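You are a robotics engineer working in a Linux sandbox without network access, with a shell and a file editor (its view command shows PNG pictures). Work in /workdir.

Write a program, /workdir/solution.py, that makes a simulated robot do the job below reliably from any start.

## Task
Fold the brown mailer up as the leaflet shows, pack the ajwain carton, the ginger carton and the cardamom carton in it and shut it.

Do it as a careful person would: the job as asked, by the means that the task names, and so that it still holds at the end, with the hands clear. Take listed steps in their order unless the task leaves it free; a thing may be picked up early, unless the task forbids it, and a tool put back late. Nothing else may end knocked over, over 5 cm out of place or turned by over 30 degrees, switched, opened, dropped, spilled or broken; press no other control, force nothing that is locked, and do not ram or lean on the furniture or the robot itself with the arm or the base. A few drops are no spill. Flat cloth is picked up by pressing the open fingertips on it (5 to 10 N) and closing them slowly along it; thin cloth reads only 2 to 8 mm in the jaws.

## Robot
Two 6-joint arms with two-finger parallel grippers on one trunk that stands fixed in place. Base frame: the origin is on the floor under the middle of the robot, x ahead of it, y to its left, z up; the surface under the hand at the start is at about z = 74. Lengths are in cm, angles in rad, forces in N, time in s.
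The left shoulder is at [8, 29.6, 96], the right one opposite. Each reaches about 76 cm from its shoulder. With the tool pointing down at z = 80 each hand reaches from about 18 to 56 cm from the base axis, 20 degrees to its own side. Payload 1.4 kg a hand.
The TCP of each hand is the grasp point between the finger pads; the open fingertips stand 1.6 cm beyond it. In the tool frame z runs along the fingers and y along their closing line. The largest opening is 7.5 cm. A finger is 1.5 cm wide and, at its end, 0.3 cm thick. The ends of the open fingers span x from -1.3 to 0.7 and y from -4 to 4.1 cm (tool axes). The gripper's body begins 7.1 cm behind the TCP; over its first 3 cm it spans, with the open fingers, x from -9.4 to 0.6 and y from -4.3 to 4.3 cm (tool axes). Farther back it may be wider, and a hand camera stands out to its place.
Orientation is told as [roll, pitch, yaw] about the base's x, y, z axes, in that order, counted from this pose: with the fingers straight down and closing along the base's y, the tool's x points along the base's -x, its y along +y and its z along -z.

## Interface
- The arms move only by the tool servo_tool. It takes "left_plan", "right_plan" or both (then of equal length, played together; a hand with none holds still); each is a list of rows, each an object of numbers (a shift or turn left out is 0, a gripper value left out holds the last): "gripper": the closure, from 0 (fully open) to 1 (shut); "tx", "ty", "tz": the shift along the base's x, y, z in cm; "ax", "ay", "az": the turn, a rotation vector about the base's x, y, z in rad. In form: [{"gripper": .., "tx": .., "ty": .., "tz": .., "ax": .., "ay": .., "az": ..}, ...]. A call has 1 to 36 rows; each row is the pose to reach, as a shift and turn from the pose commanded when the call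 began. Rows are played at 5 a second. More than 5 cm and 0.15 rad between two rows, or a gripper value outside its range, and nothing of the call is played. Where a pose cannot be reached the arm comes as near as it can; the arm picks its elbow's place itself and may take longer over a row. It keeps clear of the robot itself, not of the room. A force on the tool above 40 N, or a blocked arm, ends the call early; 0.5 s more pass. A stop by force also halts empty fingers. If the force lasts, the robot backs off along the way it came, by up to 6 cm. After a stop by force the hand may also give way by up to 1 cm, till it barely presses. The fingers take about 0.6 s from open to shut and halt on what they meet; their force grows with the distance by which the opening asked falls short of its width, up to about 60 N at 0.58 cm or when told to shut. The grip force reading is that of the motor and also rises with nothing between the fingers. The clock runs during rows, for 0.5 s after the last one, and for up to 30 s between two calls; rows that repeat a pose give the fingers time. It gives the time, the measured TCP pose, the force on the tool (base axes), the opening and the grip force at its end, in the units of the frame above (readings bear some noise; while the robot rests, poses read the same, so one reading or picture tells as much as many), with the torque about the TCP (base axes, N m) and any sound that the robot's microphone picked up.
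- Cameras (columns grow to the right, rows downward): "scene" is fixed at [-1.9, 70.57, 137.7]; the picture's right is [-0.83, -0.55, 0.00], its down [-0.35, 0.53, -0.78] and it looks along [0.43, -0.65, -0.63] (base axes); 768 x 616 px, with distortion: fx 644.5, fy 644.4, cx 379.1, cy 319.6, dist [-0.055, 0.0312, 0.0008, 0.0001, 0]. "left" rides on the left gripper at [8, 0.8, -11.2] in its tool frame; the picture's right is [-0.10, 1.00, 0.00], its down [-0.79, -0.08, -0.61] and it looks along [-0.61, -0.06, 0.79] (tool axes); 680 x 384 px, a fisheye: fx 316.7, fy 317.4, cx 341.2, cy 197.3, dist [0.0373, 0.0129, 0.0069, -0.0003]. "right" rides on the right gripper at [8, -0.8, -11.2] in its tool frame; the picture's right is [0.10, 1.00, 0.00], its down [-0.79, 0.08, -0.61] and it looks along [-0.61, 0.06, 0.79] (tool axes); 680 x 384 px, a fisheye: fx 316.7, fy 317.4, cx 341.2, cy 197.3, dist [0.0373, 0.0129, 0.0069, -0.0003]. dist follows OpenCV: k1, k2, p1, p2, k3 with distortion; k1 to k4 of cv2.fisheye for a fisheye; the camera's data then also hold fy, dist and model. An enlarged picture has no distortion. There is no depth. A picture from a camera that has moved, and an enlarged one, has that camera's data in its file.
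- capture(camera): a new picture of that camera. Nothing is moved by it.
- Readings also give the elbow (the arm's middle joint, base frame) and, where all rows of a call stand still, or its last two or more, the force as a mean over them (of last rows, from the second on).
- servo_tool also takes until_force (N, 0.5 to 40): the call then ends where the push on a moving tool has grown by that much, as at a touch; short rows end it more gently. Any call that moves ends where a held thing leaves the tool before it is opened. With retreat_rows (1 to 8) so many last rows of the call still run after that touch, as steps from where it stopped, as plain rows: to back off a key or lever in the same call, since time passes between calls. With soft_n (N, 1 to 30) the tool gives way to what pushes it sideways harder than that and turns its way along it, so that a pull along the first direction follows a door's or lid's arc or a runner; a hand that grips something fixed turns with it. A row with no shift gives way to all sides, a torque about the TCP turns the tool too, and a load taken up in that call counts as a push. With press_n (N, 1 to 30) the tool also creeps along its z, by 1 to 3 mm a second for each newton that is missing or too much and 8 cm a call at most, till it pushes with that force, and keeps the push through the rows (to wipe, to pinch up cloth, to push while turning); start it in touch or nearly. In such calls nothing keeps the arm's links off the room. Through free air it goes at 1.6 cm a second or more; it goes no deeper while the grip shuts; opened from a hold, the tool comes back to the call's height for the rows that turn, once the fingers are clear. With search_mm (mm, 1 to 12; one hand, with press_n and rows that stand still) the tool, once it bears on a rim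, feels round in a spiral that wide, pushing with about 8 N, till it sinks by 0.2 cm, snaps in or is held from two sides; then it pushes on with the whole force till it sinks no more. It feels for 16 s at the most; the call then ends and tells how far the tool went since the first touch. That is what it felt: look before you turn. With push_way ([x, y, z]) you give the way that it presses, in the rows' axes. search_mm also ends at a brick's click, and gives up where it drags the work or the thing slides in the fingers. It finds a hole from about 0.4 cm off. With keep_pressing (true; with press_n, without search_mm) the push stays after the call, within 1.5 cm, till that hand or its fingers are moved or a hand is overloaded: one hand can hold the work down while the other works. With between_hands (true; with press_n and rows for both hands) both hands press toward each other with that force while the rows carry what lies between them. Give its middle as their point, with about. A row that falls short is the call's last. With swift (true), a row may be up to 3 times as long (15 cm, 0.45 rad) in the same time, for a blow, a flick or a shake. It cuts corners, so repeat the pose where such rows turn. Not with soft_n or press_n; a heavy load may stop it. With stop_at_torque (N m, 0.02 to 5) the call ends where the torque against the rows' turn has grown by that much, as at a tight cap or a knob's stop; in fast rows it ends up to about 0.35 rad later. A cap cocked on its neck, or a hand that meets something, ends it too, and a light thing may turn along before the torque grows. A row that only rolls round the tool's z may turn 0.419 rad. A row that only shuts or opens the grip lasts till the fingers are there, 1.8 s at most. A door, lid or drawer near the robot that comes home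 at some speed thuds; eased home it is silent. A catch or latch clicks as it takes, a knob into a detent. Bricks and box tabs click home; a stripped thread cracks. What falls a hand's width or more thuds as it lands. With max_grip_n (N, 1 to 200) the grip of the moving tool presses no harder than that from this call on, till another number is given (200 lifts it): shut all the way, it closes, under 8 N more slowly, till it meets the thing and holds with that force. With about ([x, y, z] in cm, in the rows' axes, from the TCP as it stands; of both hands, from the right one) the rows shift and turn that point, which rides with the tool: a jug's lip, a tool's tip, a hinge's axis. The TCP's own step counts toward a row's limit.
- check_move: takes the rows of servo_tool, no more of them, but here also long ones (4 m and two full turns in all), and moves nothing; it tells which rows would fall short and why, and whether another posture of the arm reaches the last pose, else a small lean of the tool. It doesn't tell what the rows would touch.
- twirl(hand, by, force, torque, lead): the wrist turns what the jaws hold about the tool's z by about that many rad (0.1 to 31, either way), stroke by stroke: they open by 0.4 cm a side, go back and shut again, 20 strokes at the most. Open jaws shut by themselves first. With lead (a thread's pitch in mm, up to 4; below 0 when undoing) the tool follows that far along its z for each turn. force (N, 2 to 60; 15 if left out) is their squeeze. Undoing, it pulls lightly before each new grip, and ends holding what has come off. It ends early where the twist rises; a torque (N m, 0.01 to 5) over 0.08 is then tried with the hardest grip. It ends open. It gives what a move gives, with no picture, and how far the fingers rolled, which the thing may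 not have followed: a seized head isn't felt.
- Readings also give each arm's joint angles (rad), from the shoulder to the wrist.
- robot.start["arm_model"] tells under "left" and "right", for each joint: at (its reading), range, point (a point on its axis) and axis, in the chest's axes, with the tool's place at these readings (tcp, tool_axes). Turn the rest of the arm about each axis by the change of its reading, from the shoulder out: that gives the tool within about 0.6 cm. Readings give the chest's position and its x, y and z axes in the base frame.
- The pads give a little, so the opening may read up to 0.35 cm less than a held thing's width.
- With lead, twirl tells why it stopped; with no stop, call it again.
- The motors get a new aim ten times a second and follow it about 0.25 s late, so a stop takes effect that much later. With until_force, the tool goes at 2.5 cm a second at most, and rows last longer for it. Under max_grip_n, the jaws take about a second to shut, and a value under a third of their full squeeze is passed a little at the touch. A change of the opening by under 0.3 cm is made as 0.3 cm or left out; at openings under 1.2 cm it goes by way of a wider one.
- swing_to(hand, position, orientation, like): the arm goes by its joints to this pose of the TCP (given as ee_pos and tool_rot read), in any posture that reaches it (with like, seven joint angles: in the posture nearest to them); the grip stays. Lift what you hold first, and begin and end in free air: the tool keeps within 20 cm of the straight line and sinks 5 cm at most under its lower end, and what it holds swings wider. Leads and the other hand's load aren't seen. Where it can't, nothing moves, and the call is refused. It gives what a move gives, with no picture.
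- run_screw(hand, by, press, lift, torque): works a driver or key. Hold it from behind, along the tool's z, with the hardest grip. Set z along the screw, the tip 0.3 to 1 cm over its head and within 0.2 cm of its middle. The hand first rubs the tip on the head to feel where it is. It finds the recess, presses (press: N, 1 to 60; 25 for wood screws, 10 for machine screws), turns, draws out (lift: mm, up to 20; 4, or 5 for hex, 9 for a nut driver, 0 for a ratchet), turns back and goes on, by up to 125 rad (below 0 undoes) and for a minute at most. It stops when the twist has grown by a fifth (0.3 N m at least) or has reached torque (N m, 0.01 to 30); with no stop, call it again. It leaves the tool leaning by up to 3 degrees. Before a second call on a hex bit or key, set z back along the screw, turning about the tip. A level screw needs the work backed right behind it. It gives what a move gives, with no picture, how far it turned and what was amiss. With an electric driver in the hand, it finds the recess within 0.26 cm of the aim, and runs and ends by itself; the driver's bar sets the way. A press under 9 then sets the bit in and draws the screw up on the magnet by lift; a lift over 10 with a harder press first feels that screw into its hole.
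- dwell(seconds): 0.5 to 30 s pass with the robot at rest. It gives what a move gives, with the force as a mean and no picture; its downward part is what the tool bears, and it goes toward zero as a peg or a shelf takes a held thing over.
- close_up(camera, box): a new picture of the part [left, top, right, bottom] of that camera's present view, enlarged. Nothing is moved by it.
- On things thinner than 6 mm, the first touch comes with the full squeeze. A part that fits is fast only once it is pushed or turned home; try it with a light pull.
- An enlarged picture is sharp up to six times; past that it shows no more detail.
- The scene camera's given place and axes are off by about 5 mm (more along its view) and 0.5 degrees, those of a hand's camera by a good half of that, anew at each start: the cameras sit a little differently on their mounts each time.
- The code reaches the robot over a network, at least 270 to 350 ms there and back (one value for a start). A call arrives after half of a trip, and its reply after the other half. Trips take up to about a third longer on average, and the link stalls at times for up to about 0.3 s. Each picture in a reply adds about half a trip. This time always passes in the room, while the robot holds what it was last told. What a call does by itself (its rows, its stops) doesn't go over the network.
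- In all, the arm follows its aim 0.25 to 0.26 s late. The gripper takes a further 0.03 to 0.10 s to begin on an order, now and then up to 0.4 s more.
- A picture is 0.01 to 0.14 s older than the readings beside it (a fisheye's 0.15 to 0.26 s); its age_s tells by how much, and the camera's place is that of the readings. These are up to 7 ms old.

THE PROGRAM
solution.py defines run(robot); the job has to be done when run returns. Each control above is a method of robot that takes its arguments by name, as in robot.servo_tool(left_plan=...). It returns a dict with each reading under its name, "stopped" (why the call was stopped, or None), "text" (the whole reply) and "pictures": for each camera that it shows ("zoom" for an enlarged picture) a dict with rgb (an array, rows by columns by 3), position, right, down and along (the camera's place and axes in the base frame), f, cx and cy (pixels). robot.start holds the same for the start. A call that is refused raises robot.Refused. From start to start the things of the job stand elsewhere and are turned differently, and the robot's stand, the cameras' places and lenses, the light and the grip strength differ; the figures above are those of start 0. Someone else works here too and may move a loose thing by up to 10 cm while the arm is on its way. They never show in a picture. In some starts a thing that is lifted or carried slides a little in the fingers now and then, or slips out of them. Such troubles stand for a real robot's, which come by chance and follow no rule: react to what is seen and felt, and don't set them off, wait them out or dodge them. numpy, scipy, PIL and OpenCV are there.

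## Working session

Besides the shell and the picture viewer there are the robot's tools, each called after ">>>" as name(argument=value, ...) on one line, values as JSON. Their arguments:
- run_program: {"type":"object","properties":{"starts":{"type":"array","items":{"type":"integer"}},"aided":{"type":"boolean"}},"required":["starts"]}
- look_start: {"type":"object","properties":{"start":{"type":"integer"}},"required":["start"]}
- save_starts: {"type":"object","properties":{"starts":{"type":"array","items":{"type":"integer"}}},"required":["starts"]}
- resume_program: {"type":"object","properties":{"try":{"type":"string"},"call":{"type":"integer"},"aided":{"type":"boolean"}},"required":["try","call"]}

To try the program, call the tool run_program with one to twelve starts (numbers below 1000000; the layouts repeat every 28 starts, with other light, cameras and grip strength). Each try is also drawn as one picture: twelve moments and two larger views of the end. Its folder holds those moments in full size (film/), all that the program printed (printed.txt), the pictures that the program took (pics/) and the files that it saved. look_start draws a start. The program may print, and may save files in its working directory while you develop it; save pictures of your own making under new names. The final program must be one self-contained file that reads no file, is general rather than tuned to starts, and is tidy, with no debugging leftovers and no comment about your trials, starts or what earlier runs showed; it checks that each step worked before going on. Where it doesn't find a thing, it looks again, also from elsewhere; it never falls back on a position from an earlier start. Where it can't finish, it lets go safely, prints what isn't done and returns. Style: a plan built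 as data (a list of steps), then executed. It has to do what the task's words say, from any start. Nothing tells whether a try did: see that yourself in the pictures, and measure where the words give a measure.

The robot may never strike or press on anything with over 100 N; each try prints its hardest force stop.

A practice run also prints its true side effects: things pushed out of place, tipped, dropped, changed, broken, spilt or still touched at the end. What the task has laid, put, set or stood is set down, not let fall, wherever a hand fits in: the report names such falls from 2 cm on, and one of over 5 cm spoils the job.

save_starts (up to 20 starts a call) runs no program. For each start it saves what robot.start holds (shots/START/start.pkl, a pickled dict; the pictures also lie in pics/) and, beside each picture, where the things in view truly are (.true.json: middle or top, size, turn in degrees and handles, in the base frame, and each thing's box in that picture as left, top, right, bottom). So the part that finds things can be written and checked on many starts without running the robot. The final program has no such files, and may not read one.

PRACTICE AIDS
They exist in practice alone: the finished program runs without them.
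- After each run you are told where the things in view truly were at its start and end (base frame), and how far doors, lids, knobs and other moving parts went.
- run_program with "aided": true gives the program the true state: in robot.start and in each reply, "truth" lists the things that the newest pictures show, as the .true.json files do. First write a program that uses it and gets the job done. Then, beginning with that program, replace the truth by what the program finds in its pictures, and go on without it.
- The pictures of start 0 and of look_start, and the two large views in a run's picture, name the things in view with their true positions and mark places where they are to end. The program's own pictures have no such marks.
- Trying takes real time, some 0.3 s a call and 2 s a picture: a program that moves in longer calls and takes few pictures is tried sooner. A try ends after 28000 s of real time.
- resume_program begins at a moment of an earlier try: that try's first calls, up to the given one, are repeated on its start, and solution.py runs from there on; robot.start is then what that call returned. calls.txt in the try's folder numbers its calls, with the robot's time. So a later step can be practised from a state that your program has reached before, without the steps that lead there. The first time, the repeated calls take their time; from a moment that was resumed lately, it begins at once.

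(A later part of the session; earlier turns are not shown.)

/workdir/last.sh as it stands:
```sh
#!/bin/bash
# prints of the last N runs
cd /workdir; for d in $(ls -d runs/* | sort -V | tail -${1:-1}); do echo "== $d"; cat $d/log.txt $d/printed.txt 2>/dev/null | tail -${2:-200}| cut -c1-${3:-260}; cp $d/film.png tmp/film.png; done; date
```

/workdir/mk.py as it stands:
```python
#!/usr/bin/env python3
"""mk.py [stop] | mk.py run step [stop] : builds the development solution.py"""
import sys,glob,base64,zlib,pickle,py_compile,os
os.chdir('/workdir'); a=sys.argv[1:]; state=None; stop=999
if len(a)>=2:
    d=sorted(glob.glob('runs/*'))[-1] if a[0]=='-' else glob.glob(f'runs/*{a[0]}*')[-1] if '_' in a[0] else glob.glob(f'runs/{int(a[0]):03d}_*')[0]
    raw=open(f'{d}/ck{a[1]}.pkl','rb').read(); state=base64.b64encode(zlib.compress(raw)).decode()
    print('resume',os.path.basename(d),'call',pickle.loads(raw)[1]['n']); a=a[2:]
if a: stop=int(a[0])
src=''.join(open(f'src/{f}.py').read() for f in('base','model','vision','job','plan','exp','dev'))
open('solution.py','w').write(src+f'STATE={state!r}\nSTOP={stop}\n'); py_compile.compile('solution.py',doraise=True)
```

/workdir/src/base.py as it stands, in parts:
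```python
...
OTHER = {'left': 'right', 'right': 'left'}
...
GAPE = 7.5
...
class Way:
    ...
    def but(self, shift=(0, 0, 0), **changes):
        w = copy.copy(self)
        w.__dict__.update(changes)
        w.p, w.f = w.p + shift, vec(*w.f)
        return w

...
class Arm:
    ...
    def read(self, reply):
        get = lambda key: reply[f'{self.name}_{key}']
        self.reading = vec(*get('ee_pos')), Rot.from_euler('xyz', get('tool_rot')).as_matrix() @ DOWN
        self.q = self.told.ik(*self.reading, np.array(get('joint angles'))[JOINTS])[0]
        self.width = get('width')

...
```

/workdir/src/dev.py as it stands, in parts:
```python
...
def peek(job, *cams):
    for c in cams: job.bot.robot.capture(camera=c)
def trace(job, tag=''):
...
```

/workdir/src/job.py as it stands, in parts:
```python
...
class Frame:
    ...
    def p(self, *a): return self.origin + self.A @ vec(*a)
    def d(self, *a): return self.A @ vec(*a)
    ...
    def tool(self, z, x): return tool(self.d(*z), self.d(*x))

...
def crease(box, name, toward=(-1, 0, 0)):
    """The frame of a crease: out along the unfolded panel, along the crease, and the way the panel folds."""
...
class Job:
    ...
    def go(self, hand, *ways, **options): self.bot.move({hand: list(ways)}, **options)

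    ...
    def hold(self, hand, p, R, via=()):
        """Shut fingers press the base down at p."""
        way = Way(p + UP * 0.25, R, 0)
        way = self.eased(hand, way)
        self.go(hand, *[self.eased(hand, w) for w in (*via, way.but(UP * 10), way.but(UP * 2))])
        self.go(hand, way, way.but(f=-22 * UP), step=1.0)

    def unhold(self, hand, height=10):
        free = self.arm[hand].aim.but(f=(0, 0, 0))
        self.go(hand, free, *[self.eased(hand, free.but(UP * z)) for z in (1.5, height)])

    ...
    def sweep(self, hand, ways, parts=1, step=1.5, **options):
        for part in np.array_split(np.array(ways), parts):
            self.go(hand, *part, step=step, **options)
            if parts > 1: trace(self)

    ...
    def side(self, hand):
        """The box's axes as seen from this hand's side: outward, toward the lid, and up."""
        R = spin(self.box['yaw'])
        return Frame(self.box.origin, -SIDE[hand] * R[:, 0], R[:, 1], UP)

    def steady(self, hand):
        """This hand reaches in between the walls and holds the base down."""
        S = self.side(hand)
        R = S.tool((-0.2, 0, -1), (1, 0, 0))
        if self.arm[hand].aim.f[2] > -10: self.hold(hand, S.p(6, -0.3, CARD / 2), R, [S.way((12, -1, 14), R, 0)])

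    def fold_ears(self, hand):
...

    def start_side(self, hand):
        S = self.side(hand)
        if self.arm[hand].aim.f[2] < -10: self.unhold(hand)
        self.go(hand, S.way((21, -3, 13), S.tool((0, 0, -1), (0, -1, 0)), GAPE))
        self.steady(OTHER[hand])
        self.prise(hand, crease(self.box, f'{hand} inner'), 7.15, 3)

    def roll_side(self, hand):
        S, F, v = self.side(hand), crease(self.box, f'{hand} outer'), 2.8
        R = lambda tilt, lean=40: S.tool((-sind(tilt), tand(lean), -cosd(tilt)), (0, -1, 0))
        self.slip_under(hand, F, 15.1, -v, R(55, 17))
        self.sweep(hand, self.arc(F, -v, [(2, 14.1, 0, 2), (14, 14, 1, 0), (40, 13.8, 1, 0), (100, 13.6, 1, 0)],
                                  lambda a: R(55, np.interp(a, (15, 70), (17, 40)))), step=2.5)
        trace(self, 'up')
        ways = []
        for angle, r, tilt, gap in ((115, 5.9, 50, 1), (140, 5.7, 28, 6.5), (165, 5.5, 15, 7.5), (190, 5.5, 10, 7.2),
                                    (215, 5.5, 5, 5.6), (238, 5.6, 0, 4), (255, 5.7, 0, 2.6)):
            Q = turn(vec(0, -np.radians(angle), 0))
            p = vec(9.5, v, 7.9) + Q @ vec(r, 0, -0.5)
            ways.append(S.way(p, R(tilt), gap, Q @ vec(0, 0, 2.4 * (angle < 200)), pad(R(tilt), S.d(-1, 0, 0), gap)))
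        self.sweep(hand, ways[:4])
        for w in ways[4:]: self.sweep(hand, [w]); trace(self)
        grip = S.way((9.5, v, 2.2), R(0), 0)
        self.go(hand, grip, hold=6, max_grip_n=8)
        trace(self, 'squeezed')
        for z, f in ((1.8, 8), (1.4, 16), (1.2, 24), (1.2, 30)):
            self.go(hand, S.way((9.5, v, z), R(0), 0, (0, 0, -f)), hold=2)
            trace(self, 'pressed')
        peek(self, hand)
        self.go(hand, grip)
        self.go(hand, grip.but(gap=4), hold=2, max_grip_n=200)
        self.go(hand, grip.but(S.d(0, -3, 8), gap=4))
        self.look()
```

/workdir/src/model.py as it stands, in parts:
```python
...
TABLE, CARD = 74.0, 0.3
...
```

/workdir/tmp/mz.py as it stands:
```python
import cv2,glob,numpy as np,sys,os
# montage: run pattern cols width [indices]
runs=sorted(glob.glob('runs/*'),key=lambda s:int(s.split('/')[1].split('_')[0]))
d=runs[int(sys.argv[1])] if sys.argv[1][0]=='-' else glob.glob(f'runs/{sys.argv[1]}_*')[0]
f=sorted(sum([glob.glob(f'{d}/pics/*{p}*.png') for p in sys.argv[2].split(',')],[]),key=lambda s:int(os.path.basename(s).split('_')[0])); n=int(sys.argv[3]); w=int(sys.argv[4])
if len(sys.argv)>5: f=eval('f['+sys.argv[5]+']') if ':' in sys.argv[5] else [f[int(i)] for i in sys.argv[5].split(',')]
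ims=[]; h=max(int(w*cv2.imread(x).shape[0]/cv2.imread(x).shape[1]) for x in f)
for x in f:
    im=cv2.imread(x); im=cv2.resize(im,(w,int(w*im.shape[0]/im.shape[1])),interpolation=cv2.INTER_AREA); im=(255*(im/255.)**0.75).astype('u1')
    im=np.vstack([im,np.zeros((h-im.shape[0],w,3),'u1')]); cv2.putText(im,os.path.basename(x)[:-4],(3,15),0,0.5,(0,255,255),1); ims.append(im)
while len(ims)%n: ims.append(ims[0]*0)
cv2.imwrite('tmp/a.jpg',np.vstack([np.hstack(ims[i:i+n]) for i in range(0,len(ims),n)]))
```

```bash
cd /workdir; python3 - <<'E'
s=open('src/job.py').read()
s=s.replace("""        self.sweep(hand, ways[:4])
        for w in ways[4:]: self.sweep(hand, [w]); trace(self)
""","""        self.sweep(hand, ways[:5])
        trace(self, 'caged')
        self.draw_ears(OTHER[hand])
        for w in ways[5:]: self.sweep(hand, [w]); trace(self)
""")
s=s.replace("((1.8, 8), (1.4, 16), (1.2, 24), (1.2, 30))","((1.8, 8), (1.4, 14), (1.2, 20))")
s=s.replace("""    def start_side(self, hand):""","""    def draw_ears(self, hand):
        \"\"\"Open fingers bear on this side's two ears and draw them together, which holds the front and back upright.\"\"\"
        S = self.side(hand)
        R = S.tool((-1, 0, -1), (0, -0.05, 1))
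        way = lambda z, gap, press=0: S.way((8, 0, z), R, gap, (0, 0, -press))
        self.unhold(hand)
        self.go(hand, way(11, 0), way(10, GAPE), way(8.3, GAPE), hold=1)
        self.go(hand, way(7.9, GAPE, 7), hold=1)
        trace(self, 'on ears')
        self.go(hand, *[way(z, gap, 7) for z, gap in zip((7.8, 7.7, 7.5, 7.2, 6.9, 6.6, 6.3), np.linspace(6.6, 1.3, 7))], way(6.3, 1.3, 10), hold=2)
        trace(self, 'drawn')
        peek(self, hand)

    def start_side(self, hand):""")
open('src/job.py','w').write(s)
E
./mk.py 49 10
```

```text
resume 049_start23 call 137
```

>>> resume_program(try="049_start23", call=137, aided=true)

```text
start 23: the program ran to its end; ended at 370 s after 6 calls; force stops 0; side effects: mailer is still touched; mailer left inner is still touched; picture: runs/054_start23/film.png
truly, at the start (base frame, cm): brown mailer middle [43.7, -6.1, 74.1], turned -81.0 degrees; ajwain carton middle [53.4, 18.2, 74.8], turned 136.0 degrees; brown mailer inside top [44.1, -6.0, 74.3], turned -81.0 degrees; ginger carton middle [44.7, 37.7, 74.8], turned 56.0 degrees; cardamom carton middle [42.5, -41.9, 74.8], turned -119.0 degrees; brown mailer left front ear middle [32.7, 4.3, 74.1], turned to -0.0 degrees (shut 90.0, open 0.0); brown mailer left inner wall middle [40.3, 15.1, 74.1], turned to 0.0 degrees (shut 90.0, open 0.0); brown mailer left wall top middle [40.9, 11.2, 74.1], turned to 0.0 degrees (shut 90.0, open 0.0); brown mailer left outer wall middle [41.6, 7.3, 74.1], turned to -0.0 degrees (shut 90.0, open 0.0); brown mailer front wall middle [34.6, -7.6, 74.1], turned to 0.0 degrees (shut 90.0, open 0.0); brown mailer right front ear middle [36.6, -19.4, 74.1], turned to -0.0 degrees (shut 90.0,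 open 0.0); brown mailer right outer wall middle [45.9, -19.4, 74.1], turned to -0.0 degrees (shut 90.0, open 0.0); brown mailer left back ear middle [50.8, 7.3, 74.1], turned to 0.0 degrees (shut 90.0, open 0.0); brown mailer right wall top middle [46.6, -23.3, 74.1], turned to 0.0 degrees (shut 90.0, open 0.0); brown mailer right inner wall middle [47.2, -27.2, 74.1], turned to 0.0 degrees (shut 90.0, open 0.0); brown mailer back wall middle [52.9, -4.6, 74.1], turned to -0.0 degrees (shut 90.0, open 0.0)
truly, at the end (base frame, cm): brown mailer middle [42.1, -0.5, 74.1], turned -94.0 degrees; ajwain carton middle [49.2, 26.8, 74.8], turned 83.0 degrees; ginger carton middle [44.7, 37.7, 74.8], turned 56.0 degrees; cardamom carton middle [42.5, -41.9, 74.8], turned -119.0 degrees; brown mailer left inner wall middle [42.5, 4.8, 82.8], turned to 57.5 degrees (shut 90.0, open 0.0); brown mailer left wall top middle [42.8, 8.5, 81.7], turned to 14.5 degrees (shut 90.0, open 0.0); brown mailer right front ear middle [36.9, -9.4, 78.3], turned to 94.7 degrees (shut 90.0, open 0.0); brown mailer right back ear middle [46.1, -10.1, 78.4], turned to 93.8 degrees (shut 90.0, open 0.0); brown mailer left back ear middle [47.6, 8.0, 78.4], turned to 104.3 degrees (shut 90.0, open 0.0); brown mailer right outer wall middle [41.0, -13.9, 74.2], turned to 0.0 degrees (shut 90.0, open 0.0); brown mailer left outer wall middle [42.8, 9.0, 77.8], turned to 95.9 degrees (shut 90.0, open 0.0); brown mailer left lid wing middle [53.8, 10.1, 85.8], turned to 0.1 degrees (shut 90.0, open 0.0); brown mailer front wall middle [35.2, 0.1, 77.6], turned to 70.5 degrees (shut 90.0, open 0.0); brown mailer back wall middle [49.2, -1.0, 77.5], turned to 66.0 degrees (shut 90.0, open 0.0);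 brown mailer lid middle [53.0, -1.3, 85.8], turned to -1.0 degrees (shut 90.0, open 0.0); brown mailer left front ear middle [38.2, 8.6, 78.3], turned to 107.3 degrees (shut 90.0, open 0.0)
truly, parts that move: brown mailer left front ear turns from 90 (shut) to 0 (open) degrees: -0 at the start, -0 to 107.3 on the way, 107.3 at the end; brown mailer left inner wall turns from 90 (shut) to 0 (open) degrees: 0 at the start, 0 to 59 on the way, 57.5 at the end; brown mailer left wall top turns from 90 (shut) to 0 (open) degrees: 0 at the start, -0.7 to 14.6 on the way, 14.5 at the end; brown mailer left outer wall turns from 90 (shut) to 0 (open) degrees: -0 at the start, -0 to 95.9 on the way, 95.9 at the end; brown mailer front wall turns from 90 (shut) to 0 (open) degrees: 0 at the start, 0 to 70.5 on the way, 70.5 at the end; brown mailer right front ear turns from 90 (shut) to 0 (open) degrees: -0 at the start, -0 to 94.7 on the way, 94.7 at the end; brown mailer right outer wall turns from 90 (shut) to 0 (open) degrees: -0 at the start, -0 to 0.2 on the way, 0 at the end; brown mailer left back ear turns from 90 (shut) to 0 (open) degrees: 0 at the start, 0 to 104.3 on the way, 104.3 at the end
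```

```bash
cd /workdir; ./last.sh 1 16 | grep -v look;  python3 tmp/mz.py -1 left,right 2 680 -2:
```

```text
== runs/054_start23
[10] roll_side ['left'] call 137 t=355
  under lt=1 li=16 |l -23.3,2.5,0.1 e0.6,-0.3,-0.2 P-0,-1,1
  up lo=87 lt=8 li=26 |l -7.6,3.0,13.9 e0.2,0.2,0.3 P0,-1,0
  caged M0.3,1.0 y-4 lfe=105 lbe=102 lo=95 lt=15 li=59 |l -3.0,4.2,9.9 e1.7,1.4,4.7 P7,13,-19 raw8,14,-22 |r 6.2,0.2,0.5 e0.2,0.5,0.1 P-0,-0,-23
FAIL Trouble("a move fell short: ['right hand out of reach, approached as far as the arm can: row 3 (row 3: the arm would meet the other arm; short by 1.3 cm and 0.035 rad)']")
  fail M0.4,1.1 y-4 lfe=107 lbe=104 lo=96 li=58 |l -2.6,6.5,10.1 e2.1,3.7,4.9 P2,1,-9 raw3,3,-9 |r 6.3,0.1,0.3 e0.0,0.0,0.0 P0,0,0
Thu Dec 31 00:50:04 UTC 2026Traceback (most recent call last):
  File "/workdir/tmp/mz.py", line 7, in <module>
    ims=[]; h=max(int(w*cv2.imread(x).shape[0]/cv2.imread(x).shape[1]) for x in f)
              ~~~^^^^^^^^^^^^^^^^^^^^^^^^^^^^^^^^^^^^^^^^^^^^^^^^^^^^^^^^^^^^^^^^^
ValueError: max() iterable argument is empty
```

```bash
cd /workdir; python3 - <<'E'
s=open('src/job.py').read()
s=s.replace("""        R = S.tool((-0.2, 0, -1), (1, 0, 0))
        if self.arm[hand].aim.f[2] > -10: self.hold(hand, S.p(6, -0.3, CARD / 2), R, [S.way((12, -1, 14), R, 0)])
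""","""        R = S.tool((0, 0.3, -1), (0, -1, 0))
        if self.arm[hand].aim.f[2] > -10: self.hold(hand, S.p(5.3, -0.7, CARD / 2), R, [S.way((13, -4, 13), R, 0)])
""")
s=s.replace("self.go(hand, way(11, 0), way(10, GAPE), way(8.3, GAPE), hold=1)","self.go(hand, way(12, 0).but(S.d(4, -4, 0)), way(10, GAPE), way(8.3, GAPE), hold=1)")
s=s.replace("""        S, F, v = self.side(hand), crease(self.box, f'{hand} outer'), 2.8
""","""        S, F, v = self.side(hand), crease(self.box, f'{hand} outer'), 2.8
        self.unhold(OTHER[hand]); self.steady(OTHER[hand])
""")
open('src/job.py','w').write(s)
E
./mk.py 49 10
```

```text
resume 049_start23 call 137
```

>>> resume_program(try="049_start23", call=137, aided=true)

```text
start 23: the program ran to its end; ended at 380 s after 9 calls; force stops 0; side effects: mailer is still touched; mailer left side is still touched; mailer left inner is still touched; picture: runs/055_start23/film.png
truly, at the start (base frame, cm): brown mailer middle [43.7, -6.1, 74.1], turned -81.0 degrees; ajwain carton middle [53.4, 18.2, 74.8], turned 136.0 degrees; brown mailer inside top [44.1, -6.0, 74.3], turned -81.0 degrees; ginger carton middle [44.7, 37.7, 74.8], turned 56.0 degrees; cardamom carton middle [42.5, -41.9, 74.8], turned -119.0 degrees; brown mailer left front ear middle [32.7, 4.3, 74.1], turned to -0.0 degrees (shut 90.0, open 0.0); brown mailer left inner wall middle [40.3, 15.1, 74.1], turned to 0.0 degrees (shut 90.0, open 0.0); brown mailer left wall top middle [40.9, 11.2, 74.1], turned to 0.0 degrees (shut 90.0, open 0.0); brown mailer left outer wall middle [41.6, 7.3, 74.1], turned to -0.0 degrees (shut 90.0, open 0.0); brown mailer front wall middle [34.6, -7.6, 74.1], turned to 0.0 degrees (shut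 90.0, open 0.0); brown mailer right front ear middle [36.6, -19.4, 74.1], turned to -0.0 degrees (shut 90.0, open 0.0); brown mailer right outer wall middle [45.9, -19.4, 74.1], turned to -0.0 degrees (shut 90.0, open 0.0); brown mailer left back ear middle [50.8, 7.3, 74.1], turned to 0.0 degrees (shut 90.0, open 0.0); brown mailer right wall top middle [46.6, -23.3, 74.1], turned to 0.0 degrees (shut 90.0, open 0.0); brown mailer right inner wall middle [47.2, -27.2, 74.1], turned to 0.0 degrees (shut 90.0, open 0.0); brown mailer back wall middle [52.9, -4.6, 74.1], turned to -0.0 degrees (shut 90.0, open 0.0)
truly, at the end (base frame, cm): brown mailer middle [41.0, -0.1, 74.1], turned -90.0 degrees; ajwain carton middle [49.2, 26.8, 74.8], turned 83.0 degrees; ginger carton middle [44.7, 37.4, 74.8], turned 57.0 degrees; cardamom carton middle [42.5, -41.9, 74.8], turned -119.0 degrees; brown mailer left inner wall middle [41.0, 6.0, 80.4], turned to 104.4 degrees (shut 90.0, open 0.0); brown mailer left wall top middle [40.9, 9.2, 81.8], turned to 10.1 degrees (shut 90.0, open 0.0); brown mailer left back ear middle [45.7, 9.1, 78.4], turned to 98.1 degrees (shut 90.0, open 0.0); brown mailer left outer wall middle [40.9, 9.5, 77.8], turned to 93.5 degrees (shut 90.0, open 0.0); brown mailer right front ear middle [36.7, -9.4, 78.3], turned to 94.7 degrees (shut 90.0, open 0.0); brown mailer left front ear middle [36.4, 8.5, 78.2], turned to 110.1 degrees (shut 90.0, open 0.0); brown mailer front wall middle [34.2, -0.1, 77.6], turned to 71.8 degrees (shut 90.0, open 0.0); brown mailer right back ear middle [45.9, -9.4, 78.4], turned to 93.8 degrees (shut 90.0, open 0.0); brown mailer right outer wall middle [41.1, -13.6, 74.2], turned to 0.2 degrees (shut 90.0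, open 0.0); brown mailer back wall middle [48.1, 0.0, 77.5], turned to 65.8 degrees (shut 90.0, open 0.0); brown mailer left lid wing middle [51.9, 11.4, 85.7], turned to 0.1 degrees (shut 90.0, open 0.0); brown mailer lid middle [52.0, 0.0, 85.8], turned to -1.1 degrees (shut 90.0, open 0.0)
truly, parts that move: brown mailer left front ear turns from 90 (shut) to 0 (open) degrees: -0 at the start, -0 to 110.2 on the way, 110.1 at the end; brown mailer left inner wall turns from 90 (shut) to 0 (open) degrees: 0 at the start, 0 to 104.4 on the way, 104.4 at the end; brown mailer left wall top turns from 90 (shut) to 0 (open) degrees: 0 at the start, -0.7 to 10.1 on the way, 10.1 at the end; brown mailer left outer wall turns from 90 (shut) to 0 (open) degrees: -0 at the start, -0 to 93.5 on the way, 93.5 at the end; brown mailer front wall turns from 90 (shut) to 0 (open) degrees: 0 at the start, 0 to 71.8 on the way, 71.8 at the end; brown mailer right front ear turns from 90 (shut) to 0 (open) degrees: -0 at the start, -0 to 94.7 on the way, 94.7 at the end; brown mailer right outer wall turns from 90 (shut) to 0 (open) degrees: -0 at the start, -0 to 0.2 on the way, 0.2 at the end; brown mailer left back ear turns from 90 (shut) to 0 (open) degrees: 0 at the start, 0 to 98.1 on the way, 98.1 at the end
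```

```bash
cd /workdir; ./last.sh 1 16 | grep -v look;  python3 tmp/mz.py -1 left,right 2 680 -2:
```

```text
== runs/055_start23
[10] roll_side ['left'] call 137 t=355
  under li=16 |l -23.6,2.6,0.1 e0.3,-0.2,-0.2 P2,-1,-0 |r 5.1,-0.8,0.6 e-0.2,-0.1,0.2 P0,0,-23
  up lo=87 lt=8 li=27 |l -7.6,3.0,13.7 e0.2,0.2,0.1 P1,0,-1
  caged F=72 lfe=110 lbe=98 lo=93 lt=10 li=104 |l -4.2,3.3,6.0 e0.5,0.5,0.9 P0,1,-2
FAIL Trouble("a move fell short: ['right hand out of reach, approached as far as the arm can: row 3 (row 3: the arm would meet the other arm; short by 1.5 cm and 0.035 rad)']")
  fail |r 5.3,-0.9,0.3 e0.0,0.0,0.0 P0,0,0
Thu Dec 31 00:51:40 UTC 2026Traceback (most recent call last):
  File "/workdir/tmp/mz.py", line 7, in <module>
    ims=[]; h=max(int(w*cv2.imread(x).shape[0]/cv2.imread(x).shape[1]) for x in f)
              ~~~^^^^^^^^^^^^^^^^^^^^^^^^^^^^^^^^^^^^^^^^^^^^^^^^^^^^^^^^^^^^^^^^^
ValueError: max() iterable argument is empty
```

```bash
cd /workdir; wc -l src/*.py; cat src/base.py src/model.py
```

```text
  222 src/base.py
   87 src/dev.py
    1 src/exp.py
  383 src/job.py
   97 src/model.py
    4 src/plan.py
  144 src/vision.py
  938 total
import copy
import re

import cv2
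import numpy as np
from scipy.optimize import least_squares
from scipy.spatial.transform import Rotation as Rot

# ---- Small geometry (cm, N; angles in degrees where a name ends in d or the plan gives them) ----
HANDS = ('left', 'right')
SIDE = {'left': 1, 'right': -1}
OTHER = {'left': 'right', 'right': 'left'}
UP = np.array([0, 0, 1.0])
DOWN = np.diag([-1.0, 1.0, -1.0])
norm = np.linalg.norm


class Trouble(Exception):
    """A step did not work."""


def vec(*a): return np.array(a, float)
def unit(v): return np.asarray(v, float) / norm(v)
def turn(v): return cv2.Rodrigues(np.asarray(v, float).reshape(3, 1))[0]
def spin(deg): return turn(UP * np.radians(deg))
def rotvec(R): return Rot.from_matrix(R).as_rotvec()
def sind(a): return np.sin(np.radians(a))
def cosd(a): return np.cos(np.radians(a))
def tand(a): return np.tan(np.radians(a))
def atand(y, x): return np.degrees(np.arctan2(y, x))
def wrap(a, period=360): return (a + period / 2) % period - period / 2


def tool(z, x):
    """The tool's axes: fingers along z, camera side toward x."""
    z = unit(z)
    x = unit(np.asarray(x, float) - z * (z @ x))
    return np.column_stack([x, np.cross(z, x), z])


# ---- The arms ----
JOINTS = [0, 1, 3, 4, 5, 6]
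STIFF = vec(80, 80, 80, 12, 11, 11) * 100        # N cm / rad
RUB = vec(3, 9, 7, 5, 5, 4) / 1000               # lag of each joint from friction, rad
SAG = vec(0, 3, -3, 0, 0, 0) / 1000
FLEX = 0.08                                      # give of the links, as a share of the motors' give
TIP = vec(-0.2, 0, 1.6)                          # end of the shut fingers in the tool frame
GAPE = 7.5


class Chain:
    def __init__(self, model, chest):
        self.zero = np.array(model['at'])[JOINTS]
        self.limits = np.array(model['range'])[JOINTS]
        self.points = np.array(model['point'])[JOINTS] + chest
        self.axes = np.array([unit(model['axis'][j]) for j in JOINTS])
        self.tcp = np.array(model['tcp']) + chest
        self.R = Rot.from_matrix(np.array(model['tool_axes']).T).as_matrix()

    def adjusted(self, x):
        """This arm with joint offsets x[:6], and its foot shifted by x[6:9] and turned by x[9:12]."""
        c, B, foot = copy.copy(self), turn(x[9:12]), self.points[0]
        c.zero, c.axes, c.R = self.zero - x[:6], self.axes @ B.T, B @ self.R
        c.points, c.tcp = ((p - foot) @ B.T + foot + x[6:9] for p in (self.points, self.tcp))
        return c

    def links(self, q):
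        R, t, points, axes = np.eye(3), np.zeros(3), [], []
        for p, a, d in zip(self.points, self.axes, q - self.zero):
            points.append(R @ p + t)
            axes.append(R @ a)
            Q = turn(a * d)
            R, t = R @ Q, t + R @ (p - Q @ p)
        return R @ self.tcp + t, R @ self.R, np.array(points), np.array(axes)

    def fk(self, q): return self.links(q)[:2]

    def jac(self, q, off=np.zeros(3)):
        p, R, points, axes = self.links(q)
        return p, R, np.vstack([np.cross(axes, p + R @ off - points).T, axes.T])

    def ik(self, p, R, q, rounds=40):
        weight = vec(1, 1, 1, 20, 20, 20)
        for _ in range(rounds):
            a, B, J = self.jac(q)
            e, J = np.r_[p - a, rotvec(R @ B.T)] * weight, J * weight[:, None]
            if e @ e < 1e-4: break
            dq = np.linalg.solve(J.T @ J + np.eye(6), J.T @ e)
            q = np.clip(q + dq * min(1, 0.4 / (np.abs(dq).max() + 1e-9)), *self.limits.T)
        return q, norm(e)


class Way:
    """A waypoint: the tool's point `off` is at p and bears on the work with f; the jaws are `gap` apart."""
    def __init__(self, p, R, gap=None, f=(0, 0, 0), off=TIP):
        self.p, self.R, self.gap, self.f, self.off = vec(*p), R, gap, vec(*f), vec(*off)

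    @property
    def tcp(self): return self.p - self.R @ self.off

    def but(self, shift=(0, 0, 0), **changes):
        w = copy.copy(self)
        w.__dict__.update(changes)
        w.p, w.f = w.p + shift, vec(*w.f)
        return w

    def toward(self, o, t):
        p = self.tcp + self.R @ o.off
        return Way(p + (o.p - p) * t, turn(rotvec(o.R @ self.R.T) * t) @ self.R,
                   self.gap + (o.gap - self.gap) * t, self.f + (o.f - self.f) * t, o.off)


class Arm:
    """One arm: `told` is the kinematics that the robot reads and takes, `true` the calibrated one."""
    def __init__(self, name, start):
        self.name, self.side = name, SIDE[name]
        self.told = self.true = Chain(start['arm_model'][name], vec(*start['chest position']))
        self.mount = np.zeros(6)
        self.read(start)
        self.rebase(self.width)

    def read(self, reply):
        get = lambda key: reply[f'{self.name}_{key}']
        self.reading = vec(*get('ee_pos')), Rot.from_euler('xyz', get('tool_rot')).as_matrix() @ DOWN
        self.q = self.told.ik(*self.reading, np.array(get('joint angles'))[JOINTS])[0]
        self.width = get('width')

    def rebase(self, gap):
        """Takes the measured pose as the commanded one."""
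        self.sent, self.goal, self.loaded, self.lag = self.reading, self.q, self.q, np.zeros(6)
        p, R = self.true.fk(self.q)
        self.aim = Way(p + R @ TIP, R, gap)

    def pose(self): return self.true.fk(self.q - FLEX * (self.loaded - self.q))

    def tip(self):
        p, R = self.pose()
        return p + R @ self.aim.off

    def push(self):
        """The force of the tool on the work, from the give of the joints."""
        J, w = self.true.jac(self.q, self.aim.off)[2][:3], 1 / (STIFF * RUB)
        return np.linalg.lstsq(J.T * w[:, None], STIFF * (self.loaded - self.q) * w, rcond=None)[0]

    def reaches(self, w, margin=0.05):
        seed = vec(np.arctan2(w.p[1] - 30 * self.side, w.p[0] - 6), 0.5, 1.4, 1.0, 1.57, 0)
        seed[4] = self.told.limits[4].mean()
        q, miss = self.true.ik(w.tcp, w.R, np.clip(seed, *self.true.limits.T), 60)
        return miss < 0.05 and np.abs(q - self.true.limits.T).min() > margin

    def rows(self, ways):
        """For each waypoint the joints' aim: led by their give under the load, and by their friction."""
        goal, before, lag, out = self.goal, self.q, self.lag, []
        for w in ways:
            goal, miss = self.true.ik(w.tcp, w.R, goal)
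            if miss > 1.0: raise Trouble(f'the {self.name} hand cannot reach {np.round(w.p)}')
            give = self.true.jac(goal, w.off)[2][:3].T @ w.f / STIFF
            lag = np.clip(lag + 2 * (goal + FLEX * give - before), -RUB, RUB)
            before, loaded = goal + FLEX * give, goal + (1 + FLEX) * give
            out.append((self.told.fk(np.clip(loaded + lag + SAG, *self.told.limits.T)), w, goal, loaded, lag))
        return out


class Bot:
    def __init__(self, robot):
        self.robot, self.reply = robot, robot.start
        self.arm = {h: Arm(h, robot.start) for h in HANDS}

    def move(self, paths, step=4.0, hold=0, carrying=False, **options):
        """Plays waypoints, {hand: [Way, ...]}, of both hands in step with each other."""
        now, ways = {h: self.arm[h].aim for h in paths}, {h: [] for h in paths}
        for i in range(max(map(len, paths.values()))):
            nxt = {h: p[min(i, len(p) - 1)] for h, p in paths.items()}
            nxt = {h: w.but(gap=now[h].gap) if w.gap is None else w for h, w in nxt.items()}
            n = max(max(norm(w.tcp - now[h].tcp) / step + norm(w.f - now[h].f) / 4,
                        norm(rotvec(w.R @ now[h].R.T)) / 0.12, 1) for h, w in nxt.items())
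            n = int(np.ceil(n - 1e-6))
            for h in paths: ways[h] += [now[h].toward(nxt[h], (j + 1) / n) for j in range(n)]
            now = nxt
        rows = {h: self.arm[h].rows(w) for h, w in ways.items()}
        rows = {h: r + r[-1:] * hold for h, r in rows.items()}
        done, total = 0, max(map(len, rows.values()))
        while done < total:
            stop = self.play({h: r[done:done + 36] for h, r in rows.items()}, options)
            if not stop:
                done += 36
                continue
            log('STOP', stop[:150])
            pressing = {h: [a.aim] for h, a in self.arm.items() if h not in paths and a.aim.f.any()}
            for arm in self.arm.values(): arm.rebase(arm.aim.gap)
            if pressing: self.move(pressing)
            if carrying or 'left the tool' not in stop: raise Trouble(f'a move ended early: {stop}')
            done = min(done + int(re.search(r'row (\d+)', stop)[1]), total - 1)
            return self.move({h: [row[1] for row in r[done:]] for h, r in rows.items()}, step, **options)

    def play(self, rows, options):
        """One call of the servo; returns why it ended early, if it did."""
        plans = {}
        for h, part in rows.items():
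            p0, R0 = self.arm[h].sent
            plans[h + '_plan'] = [
                dict(zip(('tx', 'ty', 'tz', 'ax', 'ay', 'az', 'gripper'),
                         map(float, (*(p - p0), *rotvec(R @ R0.T), np.clip(1 - w.gap / GAPE, 0, 1)))))
                for (p, R), w, *_ in part]
        try:
            self.reply = self.robot.servo_tool(**plans, **options)
        except self.robot.Refused as why:
            raise Trouble(f'a move was refused: {why}')
        for arm in self.arm.values(): arm.read(self.reply)
        for h, part in rows.items():
            arm = self.arm[h]
            arm.sent, arm.aim, arm.goal, arm.loaded, arm.lag = part[-1]
        if not self.reply['stopped']:
            short = [f'{k}: {v}' for k, v in self.reply.items() if 'out of reach' in k]
            if short:
                for h in rows: self.arm[h].rebase(self.arm[h].aim.gap)
                raise Trouble(f'a move fell short: {short}')
        return self.reply['stopped']

    def photo(self, camera):
        picture = self.robot.capture(camera=camera)['pictures'][camera]
        return View(picture, self.arm.get(camera))

# ---- The mailer: panels in the flat blank (u along the box, v toward the lid, cm) ----
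TABLE, CARD = 74.0, 0.3
def both(half): return half + [(-u, v) for u, v in half[::-1]]
def blank():
    """name: (parent, a point of the crease, the way from the crease into the panel, outline)"""
    P = {'base': (None, None, None, both([(9.84, -5.65), (9.84, 5.65)])),
         'front': ('base', (0, -5.65), (0, -1), both([(0, -11.9), (.7, -12.2), (1, -12.9), (9.49, -12.9), (9.49, -5.65)])),
         'back': ('base', (0, 5.65), (0, 1), both([(9.49, 5.65), (9.49, 12.96)])),
         'lid': ('back', (0, 12.96), (0, 1), both([(8.72, 12.96), (8.72, 23.91)])),
         'tuck': ('lid', (0, 23.91), (0, 1), both([(8.4, 23.91), (8.4, 28.5), (8.1, 29.5), (7.4, 30.2), (6.4, 30.5)]))}
    ear = [(9.49, 5.95), (14.45, 5.95), (14.8, 6.3), (14.8, 11.15), (12.3, 12.55), (9.49, 12.75)]
    for s, side in ((-1, 'left'), (1, 'right')):
        for name, parent, at, outline in (
                ('front ear', 'front', 9.49, [(u, -v) for u, v in ear]),
                ('back ear', 'back', 9.49, ear),
                ('outer', 'base', 9.84, [(9.84, -5.75), (17.14, -5.75), (17.14, 5.75), (9.84, 5.75)]),
                ('top', side + ' outer', 17.14, [(17.14, -5.3), (17.82, -5.3), (17.82, 5.3), (17.14, 5.3)]),
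                ('inner', side + ' top', 17.82, [(17.82, -5.3), (24.85, -5.1), (24.85, 5.1), (17.82, 5.3)]),
                ('wing', 'lid', 8.72, [(8.72, 13.15), (10.5, 13.5), (12.2, 14.4), (13.8, 15.85), (15.2, 17.85), (15.2, 20.9), (8.72, 23.2)])):
            P[side + ' ' + name] = (parent, (s * at, 0), (s, 0), [(s * u, v) for u, v in outline])
    return P
PANELS = blank()

def fold(angles):
    """Each panel's turn and shift from the flat blank, for crease angles in degrees."""
    T = {}
    for name, (parent, at, way, _) in PANELS.items():
        if parent is None:
            T[name] = np.eye(3), np.zeros(3)
            continue
        Q, c = turn(vec(way[1], -way[0], 0) * np.radians(angles.get(name, 0))), vec(*at, CARD / 2)
        R, t = T[parent]
        T[name] = R @ Q, t + R @ (c - Q @ c)
    return T

def inside(poly, pts):
    poly = np.asarray(poly); a, b = poly[:, None], np.roll(poly, -1, 0)[:, None]
    x, y = pts[:, 0], pts[:, 1]
    cut = (a[..., 1] > y) != (b[..., 1] > y)
    at = a[..., 0] + (y - a[..., 1]) * (b[..., 0] - a[..., 0]) / (b[..., 1] - a[..., 1] + 1e-12)
    return (cut & (x < at)).sum(0) % 2 == 1

def rim(poly, gap):
    """Points along an outline, and the outward normals there."""
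    poly = np.asarray(poly, float); nxt = np.roll(poly, -1, 0)
    way = np.sign(np.sum(poly[:, 0] * nxt[:, 1] - poly[:, 1] * nxt[:, 0]))
    P, N = [], []
    for a, b in zip(poly, nxt):
        if norm(b - a) < 1e-6: continue
        n, d = max(1, round(norm(b - a) / gap)), unit(b - a)
        P += [a + (b - a) * (i + .5) / n for i in range(n)]; N += [(way * d[1], -way * d[0])] * n
    return np.array(P), np.array(N)


NAMES = list(PANELS)


class RIM:
    """Points along the outlines of all panels."""
    parts = [rim(outline, 0.7) for *_, outline in PANELS.values()]
    panel = np.concatenate([[i] * len(p) for i, (p, _) in enumerate(parts)])
    point, normal = (np.pad(np.vstack(a), ((0, 0), (0, 1))) for a in zip(*parts))


class Box(dict):
    """The mailer's state: x, y and yaw of its base, and each crease's angle."""
    def __init__(self, x=0, y=0, yaw=0):
        super().__init__(dict.fromkeys(NAMES[1:], 0.0), x=x, y=y, yaw=yaw)

    def changed(self, by):
        box = copy.copy(self)
        for k, d in by.items(): box[k] += d
        return box

    @property
    def origin(self): return vec(self['x'], self['y'], TABLE)

    def panels(self):
        R = spin(self['yaw'])
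        turns, shifts = map(np.array, zip(*fold(self).values()))
        return R @ turns, shifts @ R.T + self.origin

    def point(self, name, u, v, w=CARD / 2):
        R, t = (a[NAMES.index(name)] for a in self.panels())
        return R @ vec(u, v, w) + t

    def depth(self, eye, P, but=None):
        """How far each ray from the eye through P goes till it meets a panel."""
        rays = (P - eye) / norm(P - eye, axis=1)[:, None]
        out = np.full(len(P), np.inf)
        for i, (R, t) in enumerate(zip(*self.panels())):
            e, d = (eye - t) @ R, rays @ R
            far = (CARD / 2 - e[2]) / (d[:, 2] + 1e-12)
            hit = (far > 0) & inside(PANELS[NAMES[i]][3], e[:2] + d[:, :2] * far[:, None])
            out = np.where(hit & (but != i), np.minimum(out, far), out)
        return out
```

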